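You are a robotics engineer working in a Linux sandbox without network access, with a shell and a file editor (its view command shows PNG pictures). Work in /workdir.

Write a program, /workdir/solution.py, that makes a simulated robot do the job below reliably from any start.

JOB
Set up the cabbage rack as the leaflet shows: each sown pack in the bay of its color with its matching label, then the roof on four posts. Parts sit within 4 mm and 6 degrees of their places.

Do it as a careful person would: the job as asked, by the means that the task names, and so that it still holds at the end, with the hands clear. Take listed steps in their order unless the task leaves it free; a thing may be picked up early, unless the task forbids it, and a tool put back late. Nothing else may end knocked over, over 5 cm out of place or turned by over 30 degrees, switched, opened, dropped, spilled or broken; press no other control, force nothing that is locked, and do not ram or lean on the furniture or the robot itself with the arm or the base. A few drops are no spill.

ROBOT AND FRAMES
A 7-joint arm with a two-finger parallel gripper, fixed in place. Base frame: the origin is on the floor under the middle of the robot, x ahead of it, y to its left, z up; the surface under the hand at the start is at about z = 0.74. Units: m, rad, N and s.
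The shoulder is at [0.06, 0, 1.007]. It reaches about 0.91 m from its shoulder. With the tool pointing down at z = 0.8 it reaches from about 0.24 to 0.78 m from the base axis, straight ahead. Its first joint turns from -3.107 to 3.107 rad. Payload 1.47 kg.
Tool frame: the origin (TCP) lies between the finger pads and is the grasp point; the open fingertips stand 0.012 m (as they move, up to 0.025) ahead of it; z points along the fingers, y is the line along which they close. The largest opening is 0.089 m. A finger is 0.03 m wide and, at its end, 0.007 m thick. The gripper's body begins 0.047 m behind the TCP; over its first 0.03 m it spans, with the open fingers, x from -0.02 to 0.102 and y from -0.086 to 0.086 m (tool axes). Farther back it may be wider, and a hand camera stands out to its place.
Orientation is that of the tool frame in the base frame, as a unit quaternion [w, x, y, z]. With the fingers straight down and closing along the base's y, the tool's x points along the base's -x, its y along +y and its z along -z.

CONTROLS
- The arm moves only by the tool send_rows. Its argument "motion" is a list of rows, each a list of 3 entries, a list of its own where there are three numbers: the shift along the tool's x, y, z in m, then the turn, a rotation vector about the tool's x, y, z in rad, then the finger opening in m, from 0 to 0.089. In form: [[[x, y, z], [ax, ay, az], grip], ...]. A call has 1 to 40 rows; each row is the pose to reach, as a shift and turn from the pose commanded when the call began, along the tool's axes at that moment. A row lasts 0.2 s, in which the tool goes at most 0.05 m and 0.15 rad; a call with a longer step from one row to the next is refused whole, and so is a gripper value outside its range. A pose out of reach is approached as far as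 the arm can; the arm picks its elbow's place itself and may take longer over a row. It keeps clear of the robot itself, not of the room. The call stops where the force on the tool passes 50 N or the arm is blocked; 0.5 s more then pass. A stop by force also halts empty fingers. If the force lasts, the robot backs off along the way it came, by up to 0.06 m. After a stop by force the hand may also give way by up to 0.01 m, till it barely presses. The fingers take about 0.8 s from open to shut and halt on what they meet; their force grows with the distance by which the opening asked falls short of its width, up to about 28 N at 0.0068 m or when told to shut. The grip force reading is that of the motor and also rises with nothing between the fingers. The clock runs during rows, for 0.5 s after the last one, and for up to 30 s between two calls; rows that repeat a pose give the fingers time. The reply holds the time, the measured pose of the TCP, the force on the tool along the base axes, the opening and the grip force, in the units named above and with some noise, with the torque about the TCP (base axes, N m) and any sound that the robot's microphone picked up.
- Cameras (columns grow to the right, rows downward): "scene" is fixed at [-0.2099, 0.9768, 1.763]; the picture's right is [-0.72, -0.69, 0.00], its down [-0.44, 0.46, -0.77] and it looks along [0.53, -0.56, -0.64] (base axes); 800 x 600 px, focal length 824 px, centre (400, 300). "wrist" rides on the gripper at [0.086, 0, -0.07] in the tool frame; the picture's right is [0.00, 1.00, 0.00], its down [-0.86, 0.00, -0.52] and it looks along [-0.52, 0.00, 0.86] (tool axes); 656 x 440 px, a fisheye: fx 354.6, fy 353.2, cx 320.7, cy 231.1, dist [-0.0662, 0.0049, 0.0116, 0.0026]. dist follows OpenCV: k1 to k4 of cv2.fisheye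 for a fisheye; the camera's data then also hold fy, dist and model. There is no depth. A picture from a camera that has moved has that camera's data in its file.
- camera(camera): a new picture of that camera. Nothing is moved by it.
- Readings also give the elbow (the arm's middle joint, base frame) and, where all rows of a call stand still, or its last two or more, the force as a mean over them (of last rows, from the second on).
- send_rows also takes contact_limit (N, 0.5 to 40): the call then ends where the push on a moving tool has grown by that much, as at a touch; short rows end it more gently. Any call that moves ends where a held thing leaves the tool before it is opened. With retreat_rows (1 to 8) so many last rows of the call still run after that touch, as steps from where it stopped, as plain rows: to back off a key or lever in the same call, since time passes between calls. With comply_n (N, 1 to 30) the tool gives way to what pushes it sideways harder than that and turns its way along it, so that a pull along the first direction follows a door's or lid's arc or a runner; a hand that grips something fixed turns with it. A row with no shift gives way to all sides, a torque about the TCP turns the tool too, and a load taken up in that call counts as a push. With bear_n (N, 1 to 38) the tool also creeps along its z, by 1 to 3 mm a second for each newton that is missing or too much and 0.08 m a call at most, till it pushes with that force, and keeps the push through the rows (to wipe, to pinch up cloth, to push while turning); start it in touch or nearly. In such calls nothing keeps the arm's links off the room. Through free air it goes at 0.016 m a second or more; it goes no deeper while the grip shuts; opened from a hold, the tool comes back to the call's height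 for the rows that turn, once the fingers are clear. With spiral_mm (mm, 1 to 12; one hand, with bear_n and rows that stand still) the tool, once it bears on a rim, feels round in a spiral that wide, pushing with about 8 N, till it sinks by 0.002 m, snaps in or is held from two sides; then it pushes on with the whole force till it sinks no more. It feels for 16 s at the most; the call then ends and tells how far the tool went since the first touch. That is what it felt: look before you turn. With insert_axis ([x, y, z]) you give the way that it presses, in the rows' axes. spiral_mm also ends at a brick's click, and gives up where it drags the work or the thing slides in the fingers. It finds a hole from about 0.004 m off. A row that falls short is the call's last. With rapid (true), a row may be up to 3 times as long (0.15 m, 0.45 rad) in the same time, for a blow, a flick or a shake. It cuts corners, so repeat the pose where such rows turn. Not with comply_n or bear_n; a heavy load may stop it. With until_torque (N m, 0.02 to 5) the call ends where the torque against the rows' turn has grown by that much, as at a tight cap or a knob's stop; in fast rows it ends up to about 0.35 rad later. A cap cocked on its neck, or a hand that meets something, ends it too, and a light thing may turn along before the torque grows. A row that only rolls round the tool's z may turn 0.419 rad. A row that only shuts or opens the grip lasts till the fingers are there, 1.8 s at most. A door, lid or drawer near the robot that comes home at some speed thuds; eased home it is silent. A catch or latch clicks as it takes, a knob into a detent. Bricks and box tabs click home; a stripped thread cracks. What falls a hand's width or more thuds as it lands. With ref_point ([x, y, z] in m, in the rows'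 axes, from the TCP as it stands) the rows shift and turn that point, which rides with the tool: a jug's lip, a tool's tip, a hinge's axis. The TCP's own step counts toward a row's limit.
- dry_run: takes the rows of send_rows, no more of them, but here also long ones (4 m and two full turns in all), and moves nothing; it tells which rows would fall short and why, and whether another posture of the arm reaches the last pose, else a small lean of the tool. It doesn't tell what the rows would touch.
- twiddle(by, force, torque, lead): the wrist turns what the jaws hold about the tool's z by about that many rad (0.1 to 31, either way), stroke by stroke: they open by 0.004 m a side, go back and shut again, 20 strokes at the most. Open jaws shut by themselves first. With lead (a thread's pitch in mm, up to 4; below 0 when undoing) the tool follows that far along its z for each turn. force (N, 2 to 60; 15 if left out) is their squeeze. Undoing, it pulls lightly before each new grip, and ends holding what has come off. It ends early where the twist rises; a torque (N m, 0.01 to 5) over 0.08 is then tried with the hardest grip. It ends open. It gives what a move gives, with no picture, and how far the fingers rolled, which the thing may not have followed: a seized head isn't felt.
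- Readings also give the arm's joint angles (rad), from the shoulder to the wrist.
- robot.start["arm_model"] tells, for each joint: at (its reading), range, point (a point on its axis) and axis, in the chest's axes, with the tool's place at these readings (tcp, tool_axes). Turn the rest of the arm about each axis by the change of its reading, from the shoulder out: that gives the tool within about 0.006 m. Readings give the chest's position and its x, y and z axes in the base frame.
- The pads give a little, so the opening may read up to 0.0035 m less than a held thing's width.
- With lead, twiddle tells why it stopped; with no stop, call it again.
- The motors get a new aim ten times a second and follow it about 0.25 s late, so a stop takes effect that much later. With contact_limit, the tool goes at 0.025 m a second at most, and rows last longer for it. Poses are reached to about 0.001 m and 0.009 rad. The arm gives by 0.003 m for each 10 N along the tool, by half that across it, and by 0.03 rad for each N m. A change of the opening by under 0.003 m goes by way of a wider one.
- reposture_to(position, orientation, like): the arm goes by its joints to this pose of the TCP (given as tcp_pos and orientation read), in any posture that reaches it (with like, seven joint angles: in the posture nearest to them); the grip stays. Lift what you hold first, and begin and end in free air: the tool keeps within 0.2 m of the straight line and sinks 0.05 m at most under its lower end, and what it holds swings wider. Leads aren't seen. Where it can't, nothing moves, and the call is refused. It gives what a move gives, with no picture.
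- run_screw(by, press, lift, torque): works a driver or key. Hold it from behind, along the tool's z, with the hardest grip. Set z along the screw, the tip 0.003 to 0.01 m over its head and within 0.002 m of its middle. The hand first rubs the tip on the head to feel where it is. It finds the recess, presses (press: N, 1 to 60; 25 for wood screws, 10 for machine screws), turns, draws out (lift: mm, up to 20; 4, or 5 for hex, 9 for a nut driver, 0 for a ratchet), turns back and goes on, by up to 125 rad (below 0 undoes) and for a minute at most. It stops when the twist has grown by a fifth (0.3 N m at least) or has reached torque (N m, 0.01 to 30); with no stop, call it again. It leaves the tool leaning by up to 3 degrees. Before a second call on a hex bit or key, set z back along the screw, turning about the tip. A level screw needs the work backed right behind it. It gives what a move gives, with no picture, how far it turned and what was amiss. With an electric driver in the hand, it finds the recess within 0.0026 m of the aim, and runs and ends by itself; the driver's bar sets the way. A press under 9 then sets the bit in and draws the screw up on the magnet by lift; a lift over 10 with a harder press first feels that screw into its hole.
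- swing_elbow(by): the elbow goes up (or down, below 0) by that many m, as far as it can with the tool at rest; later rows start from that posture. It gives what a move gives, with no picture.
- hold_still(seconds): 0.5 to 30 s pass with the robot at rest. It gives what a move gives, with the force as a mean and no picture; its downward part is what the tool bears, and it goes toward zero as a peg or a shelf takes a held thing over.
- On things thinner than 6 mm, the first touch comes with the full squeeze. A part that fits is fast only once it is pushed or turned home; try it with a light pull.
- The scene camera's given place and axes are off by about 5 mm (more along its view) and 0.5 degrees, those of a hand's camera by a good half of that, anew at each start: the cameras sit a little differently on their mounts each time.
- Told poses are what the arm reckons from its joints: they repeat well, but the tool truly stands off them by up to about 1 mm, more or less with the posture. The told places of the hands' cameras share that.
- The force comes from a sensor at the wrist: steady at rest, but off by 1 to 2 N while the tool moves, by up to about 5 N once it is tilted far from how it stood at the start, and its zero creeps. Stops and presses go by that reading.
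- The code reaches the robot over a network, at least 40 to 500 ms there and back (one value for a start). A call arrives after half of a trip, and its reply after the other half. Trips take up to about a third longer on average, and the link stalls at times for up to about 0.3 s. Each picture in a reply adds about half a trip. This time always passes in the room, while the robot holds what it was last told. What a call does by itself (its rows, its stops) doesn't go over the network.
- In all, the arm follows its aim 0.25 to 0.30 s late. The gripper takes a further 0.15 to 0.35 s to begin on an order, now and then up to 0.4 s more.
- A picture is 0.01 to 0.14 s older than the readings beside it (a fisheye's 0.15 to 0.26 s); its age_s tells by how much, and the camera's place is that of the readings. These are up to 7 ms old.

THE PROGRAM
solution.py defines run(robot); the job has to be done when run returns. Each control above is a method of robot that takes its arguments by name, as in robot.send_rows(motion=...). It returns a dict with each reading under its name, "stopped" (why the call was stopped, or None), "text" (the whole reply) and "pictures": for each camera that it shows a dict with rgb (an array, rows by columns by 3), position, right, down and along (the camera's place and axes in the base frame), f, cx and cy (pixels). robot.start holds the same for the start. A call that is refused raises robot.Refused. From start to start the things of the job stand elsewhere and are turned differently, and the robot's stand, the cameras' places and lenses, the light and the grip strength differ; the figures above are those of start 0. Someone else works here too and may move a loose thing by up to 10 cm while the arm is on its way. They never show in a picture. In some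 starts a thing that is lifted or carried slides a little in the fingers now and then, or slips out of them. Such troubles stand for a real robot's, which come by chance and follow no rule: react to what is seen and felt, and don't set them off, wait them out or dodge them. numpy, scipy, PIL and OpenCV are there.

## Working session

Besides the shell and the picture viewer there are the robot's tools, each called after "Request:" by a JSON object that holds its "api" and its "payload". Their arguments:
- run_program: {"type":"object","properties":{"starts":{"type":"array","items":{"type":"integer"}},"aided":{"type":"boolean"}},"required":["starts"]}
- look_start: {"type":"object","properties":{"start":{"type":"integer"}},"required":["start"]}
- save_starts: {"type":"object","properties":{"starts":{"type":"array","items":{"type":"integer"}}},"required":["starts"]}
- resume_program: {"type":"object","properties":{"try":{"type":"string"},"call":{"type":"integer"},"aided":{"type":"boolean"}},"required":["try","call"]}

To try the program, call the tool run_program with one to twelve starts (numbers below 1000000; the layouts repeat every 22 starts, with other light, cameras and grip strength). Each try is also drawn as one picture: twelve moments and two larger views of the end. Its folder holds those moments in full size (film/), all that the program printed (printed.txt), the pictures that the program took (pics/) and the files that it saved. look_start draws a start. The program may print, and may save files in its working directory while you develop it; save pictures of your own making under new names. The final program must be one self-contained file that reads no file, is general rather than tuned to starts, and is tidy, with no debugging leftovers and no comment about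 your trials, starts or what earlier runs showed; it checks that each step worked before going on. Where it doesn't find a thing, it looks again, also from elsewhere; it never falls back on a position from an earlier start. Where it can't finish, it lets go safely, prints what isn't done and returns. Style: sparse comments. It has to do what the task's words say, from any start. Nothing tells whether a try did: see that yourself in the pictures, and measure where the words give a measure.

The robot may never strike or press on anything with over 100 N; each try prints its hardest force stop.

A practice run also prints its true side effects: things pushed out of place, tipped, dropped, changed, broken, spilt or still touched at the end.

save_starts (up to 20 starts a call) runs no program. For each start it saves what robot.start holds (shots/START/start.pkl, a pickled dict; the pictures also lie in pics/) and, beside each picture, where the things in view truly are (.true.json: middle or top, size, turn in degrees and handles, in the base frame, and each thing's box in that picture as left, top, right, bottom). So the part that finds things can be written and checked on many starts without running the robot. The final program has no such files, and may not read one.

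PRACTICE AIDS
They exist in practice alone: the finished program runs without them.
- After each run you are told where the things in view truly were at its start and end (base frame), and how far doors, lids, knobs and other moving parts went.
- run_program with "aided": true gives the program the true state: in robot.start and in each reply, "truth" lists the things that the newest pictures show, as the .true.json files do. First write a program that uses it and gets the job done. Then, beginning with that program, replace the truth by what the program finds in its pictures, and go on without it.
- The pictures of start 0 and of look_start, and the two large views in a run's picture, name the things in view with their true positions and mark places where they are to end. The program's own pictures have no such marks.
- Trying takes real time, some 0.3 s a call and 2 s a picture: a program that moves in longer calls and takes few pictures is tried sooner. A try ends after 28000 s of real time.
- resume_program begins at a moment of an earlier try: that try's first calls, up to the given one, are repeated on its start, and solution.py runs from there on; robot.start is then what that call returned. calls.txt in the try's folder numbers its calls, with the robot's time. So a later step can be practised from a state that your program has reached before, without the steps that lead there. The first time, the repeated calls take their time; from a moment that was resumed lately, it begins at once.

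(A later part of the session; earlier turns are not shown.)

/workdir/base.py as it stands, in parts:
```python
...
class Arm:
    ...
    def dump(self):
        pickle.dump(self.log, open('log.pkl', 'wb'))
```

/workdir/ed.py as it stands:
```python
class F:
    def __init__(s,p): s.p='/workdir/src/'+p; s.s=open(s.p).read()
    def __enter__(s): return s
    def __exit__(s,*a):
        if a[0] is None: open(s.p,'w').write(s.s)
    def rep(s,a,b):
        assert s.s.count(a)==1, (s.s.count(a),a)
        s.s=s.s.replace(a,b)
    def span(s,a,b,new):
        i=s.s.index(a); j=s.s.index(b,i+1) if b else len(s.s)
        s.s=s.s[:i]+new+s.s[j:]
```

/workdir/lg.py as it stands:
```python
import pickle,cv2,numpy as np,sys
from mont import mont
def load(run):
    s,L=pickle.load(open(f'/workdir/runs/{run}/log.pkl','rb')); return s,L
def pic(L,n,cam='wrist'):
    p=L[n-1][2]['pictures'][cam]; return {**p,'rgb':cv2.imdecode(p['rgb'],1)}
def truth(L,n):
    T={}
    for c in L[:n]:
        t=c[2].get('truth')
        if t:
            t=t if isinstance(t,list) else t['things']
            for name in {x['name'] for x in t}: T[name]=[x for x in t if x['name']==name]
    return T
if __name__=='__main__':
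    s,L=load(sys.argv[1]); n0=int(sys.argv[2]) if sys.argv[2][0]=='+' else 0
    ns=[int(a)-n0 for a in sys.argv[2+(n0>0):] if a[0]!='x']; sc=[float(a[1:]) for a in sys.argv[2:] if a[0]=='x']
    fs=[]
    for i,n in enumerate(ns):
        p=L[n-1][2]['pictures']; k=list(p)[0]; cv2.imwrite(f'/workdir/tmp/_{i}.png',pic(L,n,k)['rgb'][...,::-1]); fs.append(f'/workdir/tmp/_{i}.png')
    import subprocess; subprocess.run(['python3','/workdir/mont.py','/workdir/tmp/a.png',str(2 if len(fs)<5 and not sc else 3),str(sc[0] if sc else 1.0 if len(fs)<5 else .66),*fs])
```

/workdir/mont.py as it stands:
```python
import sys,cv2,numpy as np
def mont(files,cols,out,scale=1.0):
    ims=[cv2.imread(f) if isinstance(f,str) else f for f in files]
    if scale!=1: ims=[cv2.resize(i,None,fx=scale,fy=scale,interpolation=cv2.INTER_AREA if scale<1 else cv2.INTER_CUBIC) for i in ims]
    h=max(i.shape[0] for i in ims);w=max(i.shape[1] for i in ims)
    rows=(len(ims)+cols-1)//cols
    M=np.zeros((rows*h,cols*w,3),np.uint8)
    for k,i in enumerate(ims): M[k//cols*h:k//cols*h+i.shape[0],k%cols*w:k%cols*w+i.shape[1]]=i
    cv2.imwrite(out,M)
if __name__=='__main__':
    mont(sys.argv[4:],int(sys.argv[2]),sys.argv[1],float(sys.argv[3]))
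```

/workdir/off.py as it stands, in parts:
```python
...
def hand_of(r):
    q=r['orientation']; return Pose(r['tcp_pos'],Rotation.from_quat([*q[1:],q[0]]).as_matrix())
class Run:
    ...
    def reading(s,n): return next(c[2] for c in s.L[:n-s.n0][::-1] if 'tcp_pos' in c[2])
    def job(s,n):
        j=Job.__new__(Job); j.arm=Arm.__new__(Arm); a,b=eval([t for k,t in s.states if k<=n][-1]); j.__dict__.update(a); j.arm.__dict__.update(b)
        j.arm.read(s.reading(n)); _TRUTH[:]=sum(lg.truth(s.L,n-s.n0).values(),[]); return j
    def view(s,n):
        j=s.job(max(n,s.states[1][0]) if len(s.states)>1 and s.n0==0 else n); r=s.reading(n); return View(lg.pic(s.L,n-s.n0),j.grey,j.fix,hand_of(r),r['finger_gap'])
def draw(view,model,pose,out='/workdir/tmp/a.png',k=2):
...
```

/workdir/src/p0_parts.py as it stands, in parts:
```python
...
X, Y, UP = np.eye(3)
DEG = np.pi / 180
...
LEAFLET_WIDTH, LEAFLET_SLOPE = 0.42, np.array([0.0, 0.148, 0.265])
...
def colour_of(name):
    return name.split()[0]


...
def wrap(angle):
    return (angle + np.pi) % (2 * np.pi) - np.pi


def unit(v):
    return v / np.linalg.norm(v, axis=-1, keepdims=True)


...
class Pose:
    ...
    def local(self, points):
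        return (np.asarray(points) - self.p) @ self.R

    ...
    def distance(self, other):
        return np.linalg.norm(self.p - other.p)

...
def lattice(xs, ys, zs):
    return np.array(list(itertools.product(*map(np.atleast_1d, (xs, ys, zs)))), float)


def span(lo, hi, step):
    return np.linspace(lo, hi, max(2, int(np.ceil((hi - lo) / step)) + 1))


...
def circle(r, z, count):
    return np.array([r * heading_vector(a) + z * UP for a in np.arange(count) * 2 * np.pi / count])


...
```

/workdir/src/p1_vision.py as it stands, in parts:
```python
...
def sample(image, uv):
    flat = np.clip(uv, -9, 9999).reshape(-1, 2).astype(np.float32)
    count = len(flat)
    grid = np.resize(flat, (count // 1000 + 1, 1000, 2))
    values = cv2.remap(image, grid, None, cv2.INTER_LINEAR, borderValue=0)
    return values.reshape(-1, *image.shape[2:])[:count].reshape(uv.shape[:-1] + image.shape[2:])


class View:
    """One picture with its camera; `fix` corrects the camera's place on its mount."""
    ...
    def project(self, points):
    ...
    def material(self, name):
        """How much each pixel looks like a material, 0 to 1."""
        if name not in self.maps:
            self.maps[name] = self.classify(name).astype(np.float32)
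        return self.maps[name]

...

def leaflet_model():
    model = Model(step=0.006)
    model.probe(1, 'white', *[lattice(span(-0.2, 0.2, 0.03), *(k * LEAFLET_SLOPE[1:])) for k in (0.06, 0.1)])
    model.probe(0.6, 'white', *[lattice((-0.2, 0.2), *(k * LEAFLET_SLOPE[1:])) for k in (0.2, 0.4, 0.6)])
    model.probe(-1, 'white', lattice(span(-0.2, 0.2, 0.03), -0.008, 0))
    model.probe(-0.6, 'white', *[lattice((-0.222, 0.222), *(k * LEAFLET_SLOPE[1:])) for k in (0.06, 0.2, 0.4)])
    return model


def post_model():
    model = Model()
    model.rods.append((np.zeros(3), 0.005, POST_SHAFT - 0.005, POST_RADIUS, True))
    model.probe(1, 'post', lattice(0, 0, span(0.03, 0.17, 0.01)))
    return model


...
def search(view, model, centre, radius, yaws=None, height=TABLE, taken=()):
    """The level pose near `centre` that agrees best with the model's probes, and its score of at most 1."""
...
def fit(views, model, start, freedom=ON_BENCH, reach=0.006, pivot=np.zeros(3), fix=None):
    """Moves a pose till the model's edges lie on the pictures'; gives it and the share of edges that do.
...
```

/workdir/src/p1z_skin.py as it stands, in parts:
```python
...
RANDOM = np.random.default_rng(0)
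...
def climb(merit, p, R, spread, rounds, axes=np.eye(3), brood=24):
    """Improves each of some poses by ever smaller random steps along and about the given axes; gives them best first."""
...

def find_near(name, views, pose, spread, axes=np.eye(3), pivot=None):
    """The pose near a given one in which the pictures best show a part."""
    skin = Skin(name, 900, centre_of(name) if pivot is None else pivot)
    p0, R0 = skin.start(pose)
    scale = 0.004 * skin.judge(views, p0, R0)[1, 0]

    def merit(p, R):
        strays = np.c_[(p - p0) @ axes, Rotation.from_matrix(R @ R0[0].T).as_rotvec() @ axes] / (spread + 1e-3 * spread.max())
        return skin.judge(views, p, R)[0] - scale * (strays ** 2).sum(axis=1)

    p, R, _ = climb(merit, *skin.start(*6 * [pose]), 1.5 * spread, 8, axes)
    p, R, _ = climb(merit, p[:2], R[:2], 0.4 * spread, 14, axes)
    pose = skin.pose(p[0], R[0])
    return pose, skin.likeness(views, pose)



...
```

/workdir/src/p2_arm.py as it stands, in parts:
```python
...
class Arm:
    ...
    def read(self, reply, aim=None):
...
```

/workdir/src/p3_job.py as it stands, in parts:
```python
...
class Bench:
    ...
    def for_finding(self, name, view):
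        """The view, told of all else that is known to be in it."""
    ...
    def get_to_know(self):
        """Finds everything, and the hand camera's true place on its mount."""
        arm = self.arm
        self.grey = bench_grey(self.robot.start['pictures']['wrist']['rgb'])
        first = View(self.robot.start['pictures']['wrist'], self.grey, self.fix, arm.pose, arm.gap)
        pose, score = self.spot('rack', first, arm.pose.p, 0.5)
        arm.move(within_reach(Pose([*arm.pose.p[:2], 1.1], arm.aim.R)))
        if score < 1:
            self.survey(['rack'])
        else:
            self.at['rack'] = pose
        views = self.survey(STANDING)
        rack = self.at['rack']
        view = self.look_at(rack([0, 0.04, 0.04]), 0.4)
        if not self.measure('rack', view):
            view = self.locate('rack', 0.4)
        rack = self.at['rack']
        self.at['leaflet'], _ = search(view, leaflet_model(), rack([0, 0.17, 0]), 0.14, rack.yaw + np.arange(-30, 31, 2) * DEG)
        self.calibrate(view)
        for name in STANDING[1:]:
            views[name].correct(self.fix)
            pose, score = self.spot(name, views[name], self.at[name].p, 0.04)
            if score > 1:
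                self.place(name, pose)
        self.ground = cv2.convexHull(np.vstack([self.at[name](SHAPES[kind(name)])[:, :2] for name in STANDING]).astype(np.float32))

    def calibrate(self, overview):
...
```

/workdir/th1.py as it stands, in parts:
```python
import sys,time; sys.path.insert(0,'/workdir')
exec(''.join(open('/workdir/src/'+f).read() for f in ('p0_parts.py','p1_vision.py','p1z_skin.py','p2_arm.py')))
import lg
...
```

```bash
cd /workdir && for s in 0 12 17 1 9 15; do echo "== $s"; grep -E "CRASH|LOST|STOP|SETBACK|SOUND|tight|searched|shown|drag|held label|seated .* label|rss" runs/018_start$s/notes.txt | grep -v "not to be found" | cut -c1-215 | sed 's/  */ /g' | head -11; done
```

```text
== 0
136 293s held label 1 T[-0.4 -0.3 -0.6 y-0.2 t0]
145 309s seated blue label 0 [-0.417 1.07 -1.15] 2.85 True T[-0.3 -0.0 -0.9 y-0.9 t0]!tilt3
304 638s rss 399 real 1.01e+03
== 12
11 28s searched rack 1.75 [0.256 -4.01 0.0004]
124 228s held label 1.5 T[-0.1 2.0 -0.3 y-0.4 t0]
132 241s seated red label 0 [2.16 -0.456 0.411] 3.83 True T[-1.0 -0.4 0.2 y0.8 t0]!tilt4
186 340s held label 1 T[-0.1 2.2 0.5 y-0.2 t0]
194 353s seated blue label 0 [3.52 -3.49 -2.29] 1.62 True T[-1.8 -1.5 -1.9 y1.7 t2]
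203 367s searched label block 1.69 [1.74 -1.02 -0.0002]
254 448s searched label block 1.68 [-2.06 0.354 0]
350 621s held label -9.5 T[-0.0 -1.8 0.4 y0.3 t0]
354 624s shown 0.885 [-2.29 1.3 1.27 -6.72 -0.718 -2.91] 0.694 [-0.364 -0.385 1.28] [-0.354 6.73 -0.296] T[-1.6 -0.8 0.2 y0.1 t0] T[3.5 2.9 1.1 y0.4 t0]!tilt7
363 640s rss 389 real 1.1e+03
== 17
119 240s searched rack 1.51 [-0.708 0.924 0.0012]
139 282s held label 1.5 T[0.1 1.2 -0.3 y0.1 t0]
148 298s seated red label 0 [0.949 2.05 -7.1] 4.34 False T[0.7 0.9 -7.4 y-0.4 t1]!tilt4
192 395s held label 1 T[0.1 2.0 0.4 y0.1 t0]
201 411s seated blue label 0 [3.87 0.276 -4.25] 3.12 True T[0.6 -1.7 -3.9 y1.8 t0]!tilt3
320 667s searched label block 0.558 [-1.35 0.193 -0.0002]
421 888s rss 450 real 1.39e+03
== 1
84 165s searched rack 1.53 [-0.576 -0.531 0.0009]
121 226s searched rack 0.549 [1.04 0.0492 -0.0018]
125 231s searched rack 0.534 [-0.455 -0.899 -0.0016]
145 269s held label 0.5 T[0.2 -1.2 -0.4 y0.2 t0]
154 283s seated red label 0 [-0.473 -0.353 -0.399] 2.12 True T[-0.1 -0.5 -0.9 y1.0 t1]
190 351s held label 0.5 T[-0.4 0.8 0.1 y-0.5 t0]
199 366s seated blue label -0.139 [2.52 1.16 -2.14] 3.73 True T[0.5 -1.3 -1.9 y-1.3 t0]!tilt4
235 436s held label 1.5 T[-0.1 0.5 0.5 y0.5 t0]
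243 449s seated purple label 0 [-0.372 0.747 -3.65] 0.386 True T[0.2 1.4 -3.9 y-0.9 t0]
305 577s held label 0 T[0.4 -0.8 0.5 y-0.2 t0]
313 590s seated green label 0 [-2.86 2.29 -1.83] 0.165 True T[2.0 1.4 -1.8 y-0.3 t1]
== 9
22 60s searched red pack 1.77 [-50 -25.6 -0]
85 169s STOP stopped in row 6: the held thing left the tool; the commanded pose is now the measured one [0.385 0.61 0.827] [0.385 0.609 0.827] [-0.1 0.2 0.2] 0 [0.949 0.96 0.248 1.02 -0.222 1.18 -0.161]
85 169s SETBACK the arm was stopped on its way
86 170s LOST purple pack [0.385 0.609 0.771]
146 289s held label 0 T[0.2 -1.8 0.3 y0.2 t0]
155 306s seated red label 0 [-2.08 -0.26 -3.16] 3.29 True T[0.3 0.8 -2.9 y1.1 t0]!tilt3
259 515s STOP None [0.153 0.412 1.1] [0.145 0.411 1.11] [0.4 -1.5 1.3] 0.0888 [3.04 0.618 -2.29 2.05 -2.19 -1.04 2.28]
259 515s SETBACK the arm was stopped on its way
262 519s STOP None [0.167 0.469 1.12] [0.17 0.488 1.13] [0.3 -0.2 0.4] 0.0888 [1.69 0.613 -0.827 0.855 -2.65 -1.66 2.88]
262 519s SETBACK the arm was stopped on its way
265 522s STOP None [0.166 0.47 1.12] [0.171 0.488 1.13] [0.1 -0.2 0.2] 0.0888 [1.57 0.597 -0.543 0.794 -2.81 -1.66 2.98]
== 15
135 247s held label 2 T[-0.7 1.5 -0.2 y-0.5 t0]
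143 261s seated red label 0 [2.59 -0.457 0.604] 4.05 True T[0.6 -0.1 0.4 y1.6 t1]!tilt4
196 358s SETBACK no place to look from
200 364s STOP None [0.497 0.0557 1.1] [0.556 0.0627 1.13] [0.2 0.1 0] 0.089 [-0.154 0.508 0.529 1.04 2.89 -1.65 -3.06]
200 364s SETBACK the arm was stopped on its way
203 366s STOP None [0.499 0.056 1.1] [0.556 0.0632 1.13] [0.1 0.3 0] 0.089 [-0.152 0.511 0.532 1.03 2.89 -1.66 -3.06]
203 366s SETBACK the arm was stopped on its way
206 368s STOP None [0.501 0.0569 1.1] [0.556 0.0632 1.13] [-0.2 0.3 0.2] 0.089 [-0.145 0.515 0.531 1.01 2.88 -1.66 -3.05]
206 368s SETBACK the arm was stopped on its way
209 370s STOP None [0.503 0.0569 1.1] [0.556 0.064 1.13] [0.1 0.1 0.1] 0.089 [-0.15 0.517 0.532 1 2.88 -1.66 -3.05]
212 372s STOP None [0.505 0.0569 1.1] [0.556 0.0637 1.13] [0.5 0.3 -0.2] 0.089 [-0.145 0.52 0.531 0.99 2.88 -1.66 -3.05]
```

```bash
cd /workdir && cat > th2.py <<'E'
exec(open('off.py').read())
ims=[]
for run,n in (('018_start0',190),('018_start0',240),('018_start1',163),('018_start1',177),('016_start17',254),('016_start17',258)):
    r=Run(run); j=r.job(n); name=next(iter(j.lost)); v=j.for_finding(name,r.view(n))
    im=np.clip(v.image*150,0,255).astype(np.uint8)[...,::-1].copy()
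    w=v.expected[...,1]; e=cv2.morphologyEx((w==0).astype(np.uint8),cv2.MORPH_GRADIENT,np.ones((2,2))); im[e>0]=(255,0,255)
    m=v.material(colour_of(name))*w*v.clear; im[m>.3]=(0,255,255)
    ims.append(im)
from mont import mont; mont(ims,3,'tmp/a.png',.8)
E
python3 th2.py; python3 - <<'E'
import lg,numpy as np
s,L=lg.load('018_start15')
for i in range(143,200):
    r=L[i][2]
    if 'joint angles' in r: print(i+1,np.round(r['joint angles'],1).tolist(),end='; ')
E
```

```text
144 [0.4, 0.6, 0.6, 1.5, -0.3, 1.2, 1.9]; 145 [-0.1, -0.0, 1.0, 2.1, 0.0, 0.6, -0.0]; 147 [-0.1, 0.2, 0.9, 2.1, -0.2, 0.6, -0.0]; 149 [1.6, -0.1, -0.6, 2.8, 0.2, -0.4, -0.2]; 151 [0.4, 0.2, 0.8, 2.1, -0.3, 0.6, 0.4]; 153 [0.4, -0.7, 0.3, 2.5, 0.4, 0.7, -0.3]; 155 [0.3, 0.3, 0.5, 2.0, -0.1, 0.6, -0.1]; 157 [-0.4, 0.2, 1.5, 2.6, 0.7, -0.5, -0.7]; 159 [0.6, 1.0, 1.2, 1.2, 2.0, -1.3, -2.4]; 161 [-0.2, 0.7, 2.3, 2.1, 2.1, -1.1, -2.2]; 163 [-0.2, 0.9, 1.6, 1.9, 2.0, -1.1, -2.5]; 165 [-0.8, 0.6, 2.3, 2.8, 1.7, -0.7, -1.6]; 167 [0.3, 0.7, 1.4, 1.9, 2.1, -1.0, -2.1]; 169 [-1.3, 0.7, 2.3, 2.1, 2.0, -1.2, -2.2]; 171 [-0.0, 0.9, 1.4, 1.6, 2.0, -1.2, -2.5]; 173 [-0.6, 0.7, 1.9, 2.8, 1.1, -0.8, -1.2]; 175 [0.4, 0.8, 1.3, 1.6, 2.0, -1.2, -2.2]; 177 [-0.4, 0.7, 2.3, 2.1, 2.1, -1.1, -2.2]; 179 [-0.3, 0.9, 1.6, 1.9, 2.0, -1.1, -2.4]; 181 [-0.8, 0.7, 2.1, 2.6, 2.0, -0.9, -1.9]; 183 [0.2, 0.7, 1.4, 1.9, 2.1, -1.1, -2.1]; 185 [-1.0, 0.8, 2.3, 2.1, 2.0, -1.2, -2.1]; 187 [-0.1, 0.9, 1.5, 1.7, 2.0, -1.2, -2.5]; 189 [-0.4, 1.0, 1.8, 2.8, 1.1, -1.1, -1.4]; 191 [0.3, 1.0, 1.5, 1.7, 1.9, -1.3, -2.0]; 193 [-1.5, 0.9, 2.3, 2.1, 1.9, -1.3, -2.1]; 195 [-1.4, 0.9, 2.1, 2.5, 2.4, -1.4, -2.4]; 197 [-1.4, 0.9, 2.1, 2.5, 2.4, -1.4, -2.4]; 198 [-1.3, 1.0, 2.2, 2.4, 2.5, -1.5, -2.4]; 200 [-0.2, 0.5, 0.5, 1.0, 2.9, -1.7, -3.1]; 
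```

View /workdir/tmp/a.png

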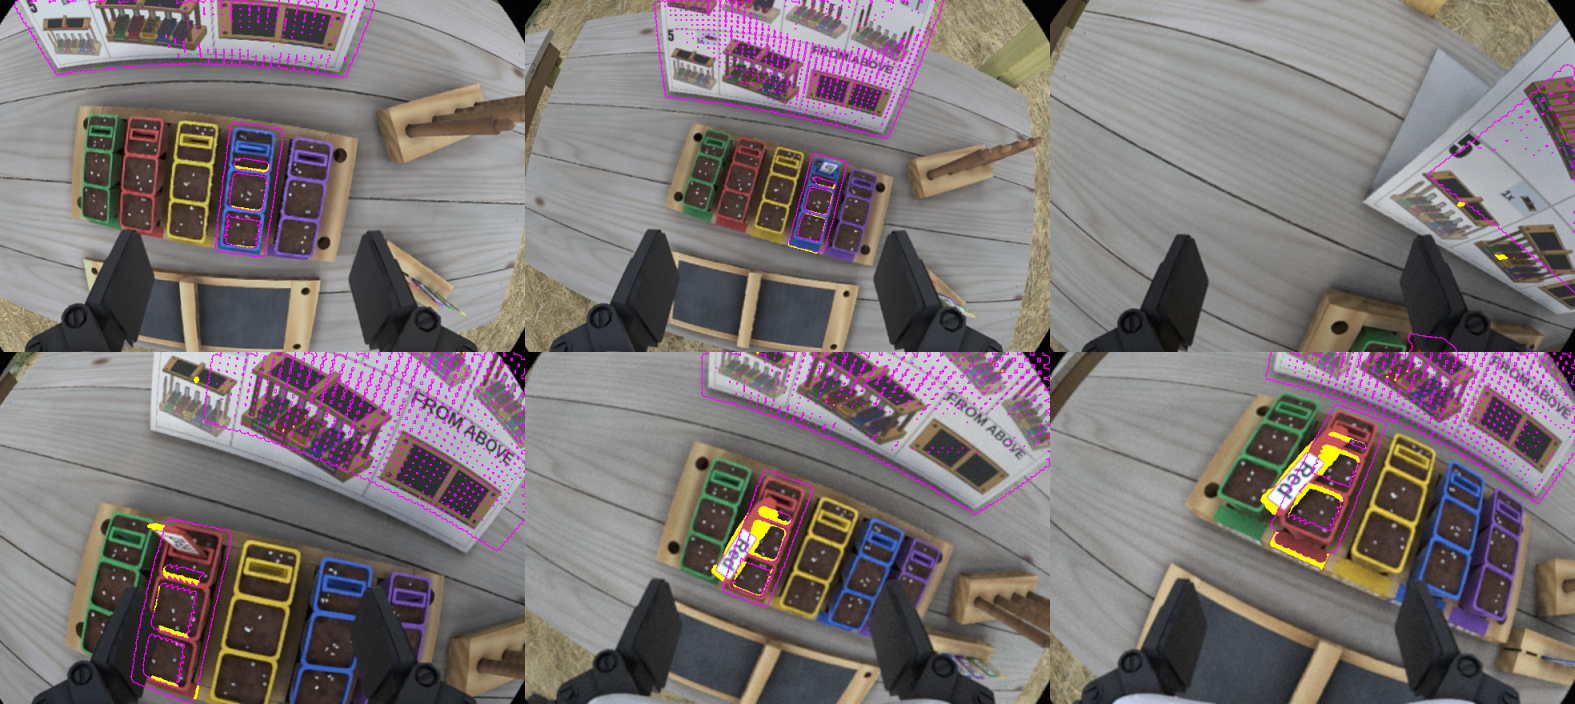

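```bash
cd /workdir && cat > tf1.py <<'E'
exec(open('off.py').read())
import glob,os
D=[]
for d in sorted(glob.glob('runs/018_start*')):
    r=Run(os.path.basename(d)); n1=r.states[1][0]; j=r.job(n1)
    pics=[i+1 for i,c in enumerate(r.L[:n1]) if c[0]=='camera']
    D.append((d,j.at['rack'].p,j.at['rack'].R,j.grey,j.fix,[(r.L[n-1][2]['pictures']['wrist'],r.reading(n)) for n in pics[-5:]]))
for d in sorted(glob.glob('runs/013_start[3-8]')):
    s,L=lg.load(os.path.basename(d)); S=[l.split(' ',1) for l in open(d+'/states.txt').read().split('\n')]
    k,t=next((int(k),t) for k,t in S if int(k)>0); st=eval(t)[0]
    pics=[i+1 for i,c in enumerate(L[:k]) if c[0]=='camera']
    D.append((d,st['at']['rack'].p,st['at']['rack'].R,st['grey'],st['fix'],[(L[n-1][2]['pictures']['wrist'],next(c[2] for c in L[:n][::-1] if 'tcp_pos' in c[2])) for n in pics[-5:]]))
pickle.dump(D,open('tmp/leaf.pkl','wb'))
E
cat > tf2.py <<'E'
exec(open('off.py').read())
ims=[]
for d,p,R,grey,fix,P in pickle.load(open('tmp/leaf.pkl','rb')):
    rack=Pose(p,R); V=[View({**pic,'rgb':cv2.imdecode(pic['rgb'],1)},grey,fix,hand_of(r),r['finger_gap']) for pic,r in P]; v=V[0]
    pose,sc=search(v, leaflet_model(), rack([0, 0.17, 0]), 0.14, rack.yaw + np.arange(-30, 31, 2) * DEG); q=0
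    if len(leaflet_model().edges): pose,q=fit([v,V[-1]],leaflet_model(),pose,reach=.012)
    print(d[5:],rack.local(pose.p).round(3),round(wrap(pose.yaw-rack.yaw)/DEG),round(sc,2),round(q,2))
    im=np.clip(v.image*150,0,255).astype(np.uint8)[...,::-1].copy()
    for k in (0,1): 
        for u in v.project(pose(np.vstack([lattice(span(-.21,.21,.01),*(k*LEAFLET_SLOPE[1:]))]+[lattice((-.21,.21),*(t*LEAFLET_SLOPE[1:])) for t in span(0,1,.03)]))): cv2.circle(im,np.round(u).astype(int).tolist(),2,(255,0,255),-1)
    ims.append(im[:260])
from mont import mont; mont(ims,3,'tmp/a.png',.7)
E
python3 tf1.py && python3 tf2.py
```

```text
018_start0 [-0.052  0.147 -0.   ] 4 0.78 0
018_start1 [ 0.086  0.192 -0.   ] -14 0.64 0
018_start12 [-0.054  0.171 -0.   ] 12 0.79 0
018_start15 [-0.105  0.13  -0.   ] -4 0.89 0
018_start17 [ 0.013  0.146 -0.   ] 0 0.76 0
018_start9 [0.029 0.184 0.   ] 6 0.81 0
013_start4 [-0.08  0.14 -0.  ] 4 0.54 0
013_start5 [-0.071  0.243 -0.   ] 6 0.7 0
013_start6 [-0.018  0.163 -0.   ] 2 0.77 0
013_start7 [-0.062  0.125 -0.   ] 2 0.79 0
013_start8 [-0.025  0.217 -0.   ] 0 0.74 0
```

View /workdir/tmp/a.png

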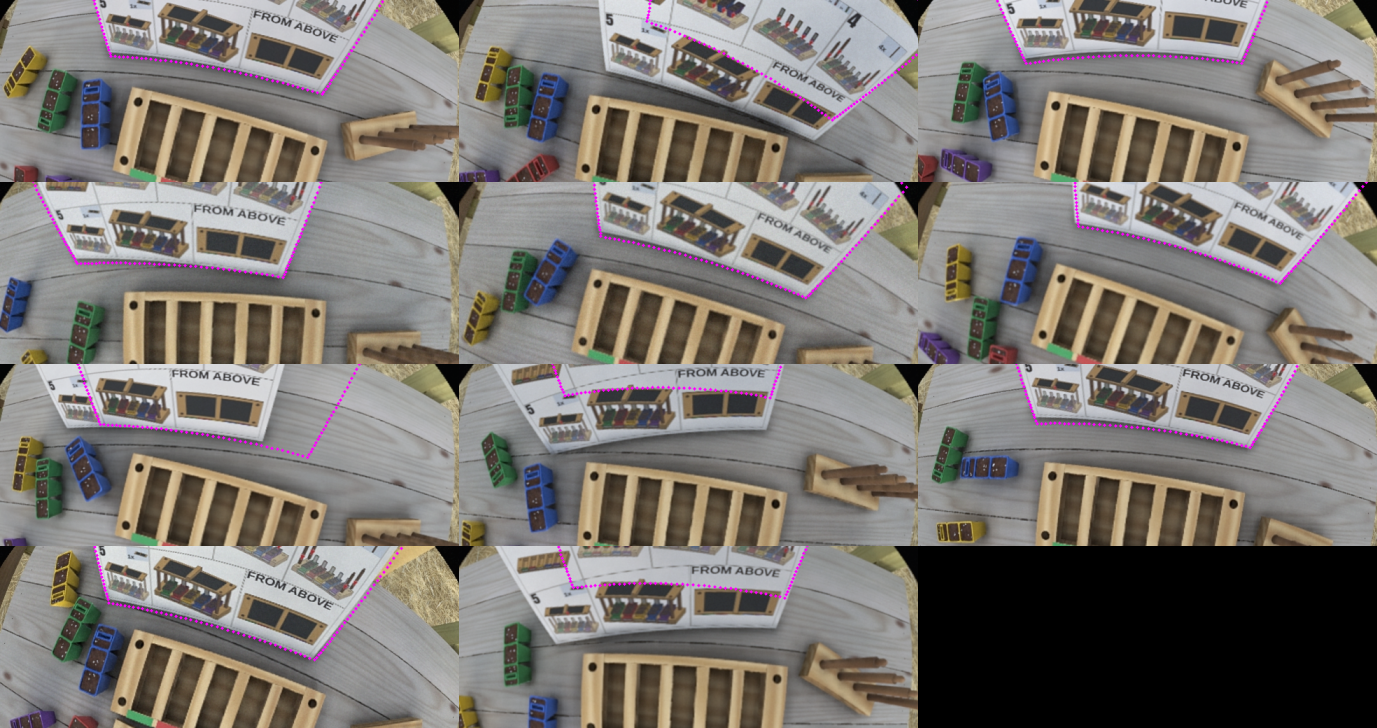

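```bash
cd /workdir && python3 - <<'E'
from ed import F
with F('p1_vision.py') as f:
    f.span("def leaflet_model():","def post_model","")
with F('p1z_skin.py') as f:
    f.rep("def find_near(",'''def find_leaflet(view, rack):
    """The leaflet's pose behind the rack, by its foot and its sides being lighter than what is beside them."""
    sides = [lattice((-LEAFLET_WIDTH / 2, LEAFLET_WIDTH / 2), *(k * LEAFLET_SLOPE[1:])) for k in span(0.03, 0.4, 0.04)]
    rim = np.vstack([lattice(span(-0.2, 0.2, 0.02), 0, 0), *sides])
    inward = np.where(rim[:, 2:] > 0, -np.sign(rim[:, :1]) * X, unit(LEAFLET_SLOPE))

    def merit(p, R):
        light = [sample(view.value, view.project(p[:, None] + (rim + by * inward) @ R.transpose(0, 2, 1))) + 0.01
                 for by in (0.004, 0.008, -0.005, -0.012)]
        return np.clip(np.log(np.minimum(*light[:2]) / np.maximum(*light[2:])), -0.05, 0.15).mean(axis=1)

    p = rack(RANDOM.uniform((-0.25, 0.08, 0), (0.25, 0.3, 0), (15000, 3)))
    R = Rotation.from_rotvec(np.outer(rack.yaw + RANDOM.uniform(-0.4, 0.4, len(p)), UP)).as_matrix()
    best = np.argsort(-merit(p, R))[:40]
    p, R, _ = climb(merit, p[best], R[best], np.array([0.08, 0.01, 0, 0, 0, 0.04]), 20, rack.R)
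    return Pose(p[0], R[0])


def find_near(''')
with F('p3_job.py') as f:
    f.span("        rack = self.at['rack']\n        self.at['leaflet']","        self.calibrate(view)","        self.at['leaflet'] = find_leaflet(view, self.at['rack'])\n")
E
python3 - <<'E'
s=open('/workdir/tf2.py').read()
a=s.index("    pose,sc="); b=s.index("    print(d[5")
s=s[:a]+"    t=time.time(); pose=find_leaflet(v,rack); sc=time.time()-t; q=max(pose.distance(find_leaflet(v,rack)) for _ in range(2))*1000\n"+s[b:]
open('/workdir/tf2.py','w').write(s)
E
python3 tf2.py
```

```text
018_start0 [-0.059  0.152 -0.   ] 3 0.59 1.84
018_start1 [0.04  0.107 0.   ] -6 0.49 3.83
018_start12 [-0.058  0.18   0.   ] 12 0.59 4.5
018_start15 [-0.111  0.134 -0.   ] -6 0.47 0.44
018_start17 [ 0.006  0.15  -0.   ] -2 0.5 1.94
018_start9 [ 0.02   0.184 -0.   ] 4 0.6 1.64
013_start4 [-0.172  0.134 -0.   ] 7 0.51 2.43
013_start5 [-0.074  0.139 -0.   ] 14 0.52 0.51
013_start6 [-0.024  0.167  0.   ] 0 0.52 1.57
013_start7 [-0.072  0.13  -0.   ] 0 0.44 4.21
013_start8 [-0.043  0.123 -0.   ] 7 0.48 1.48
```

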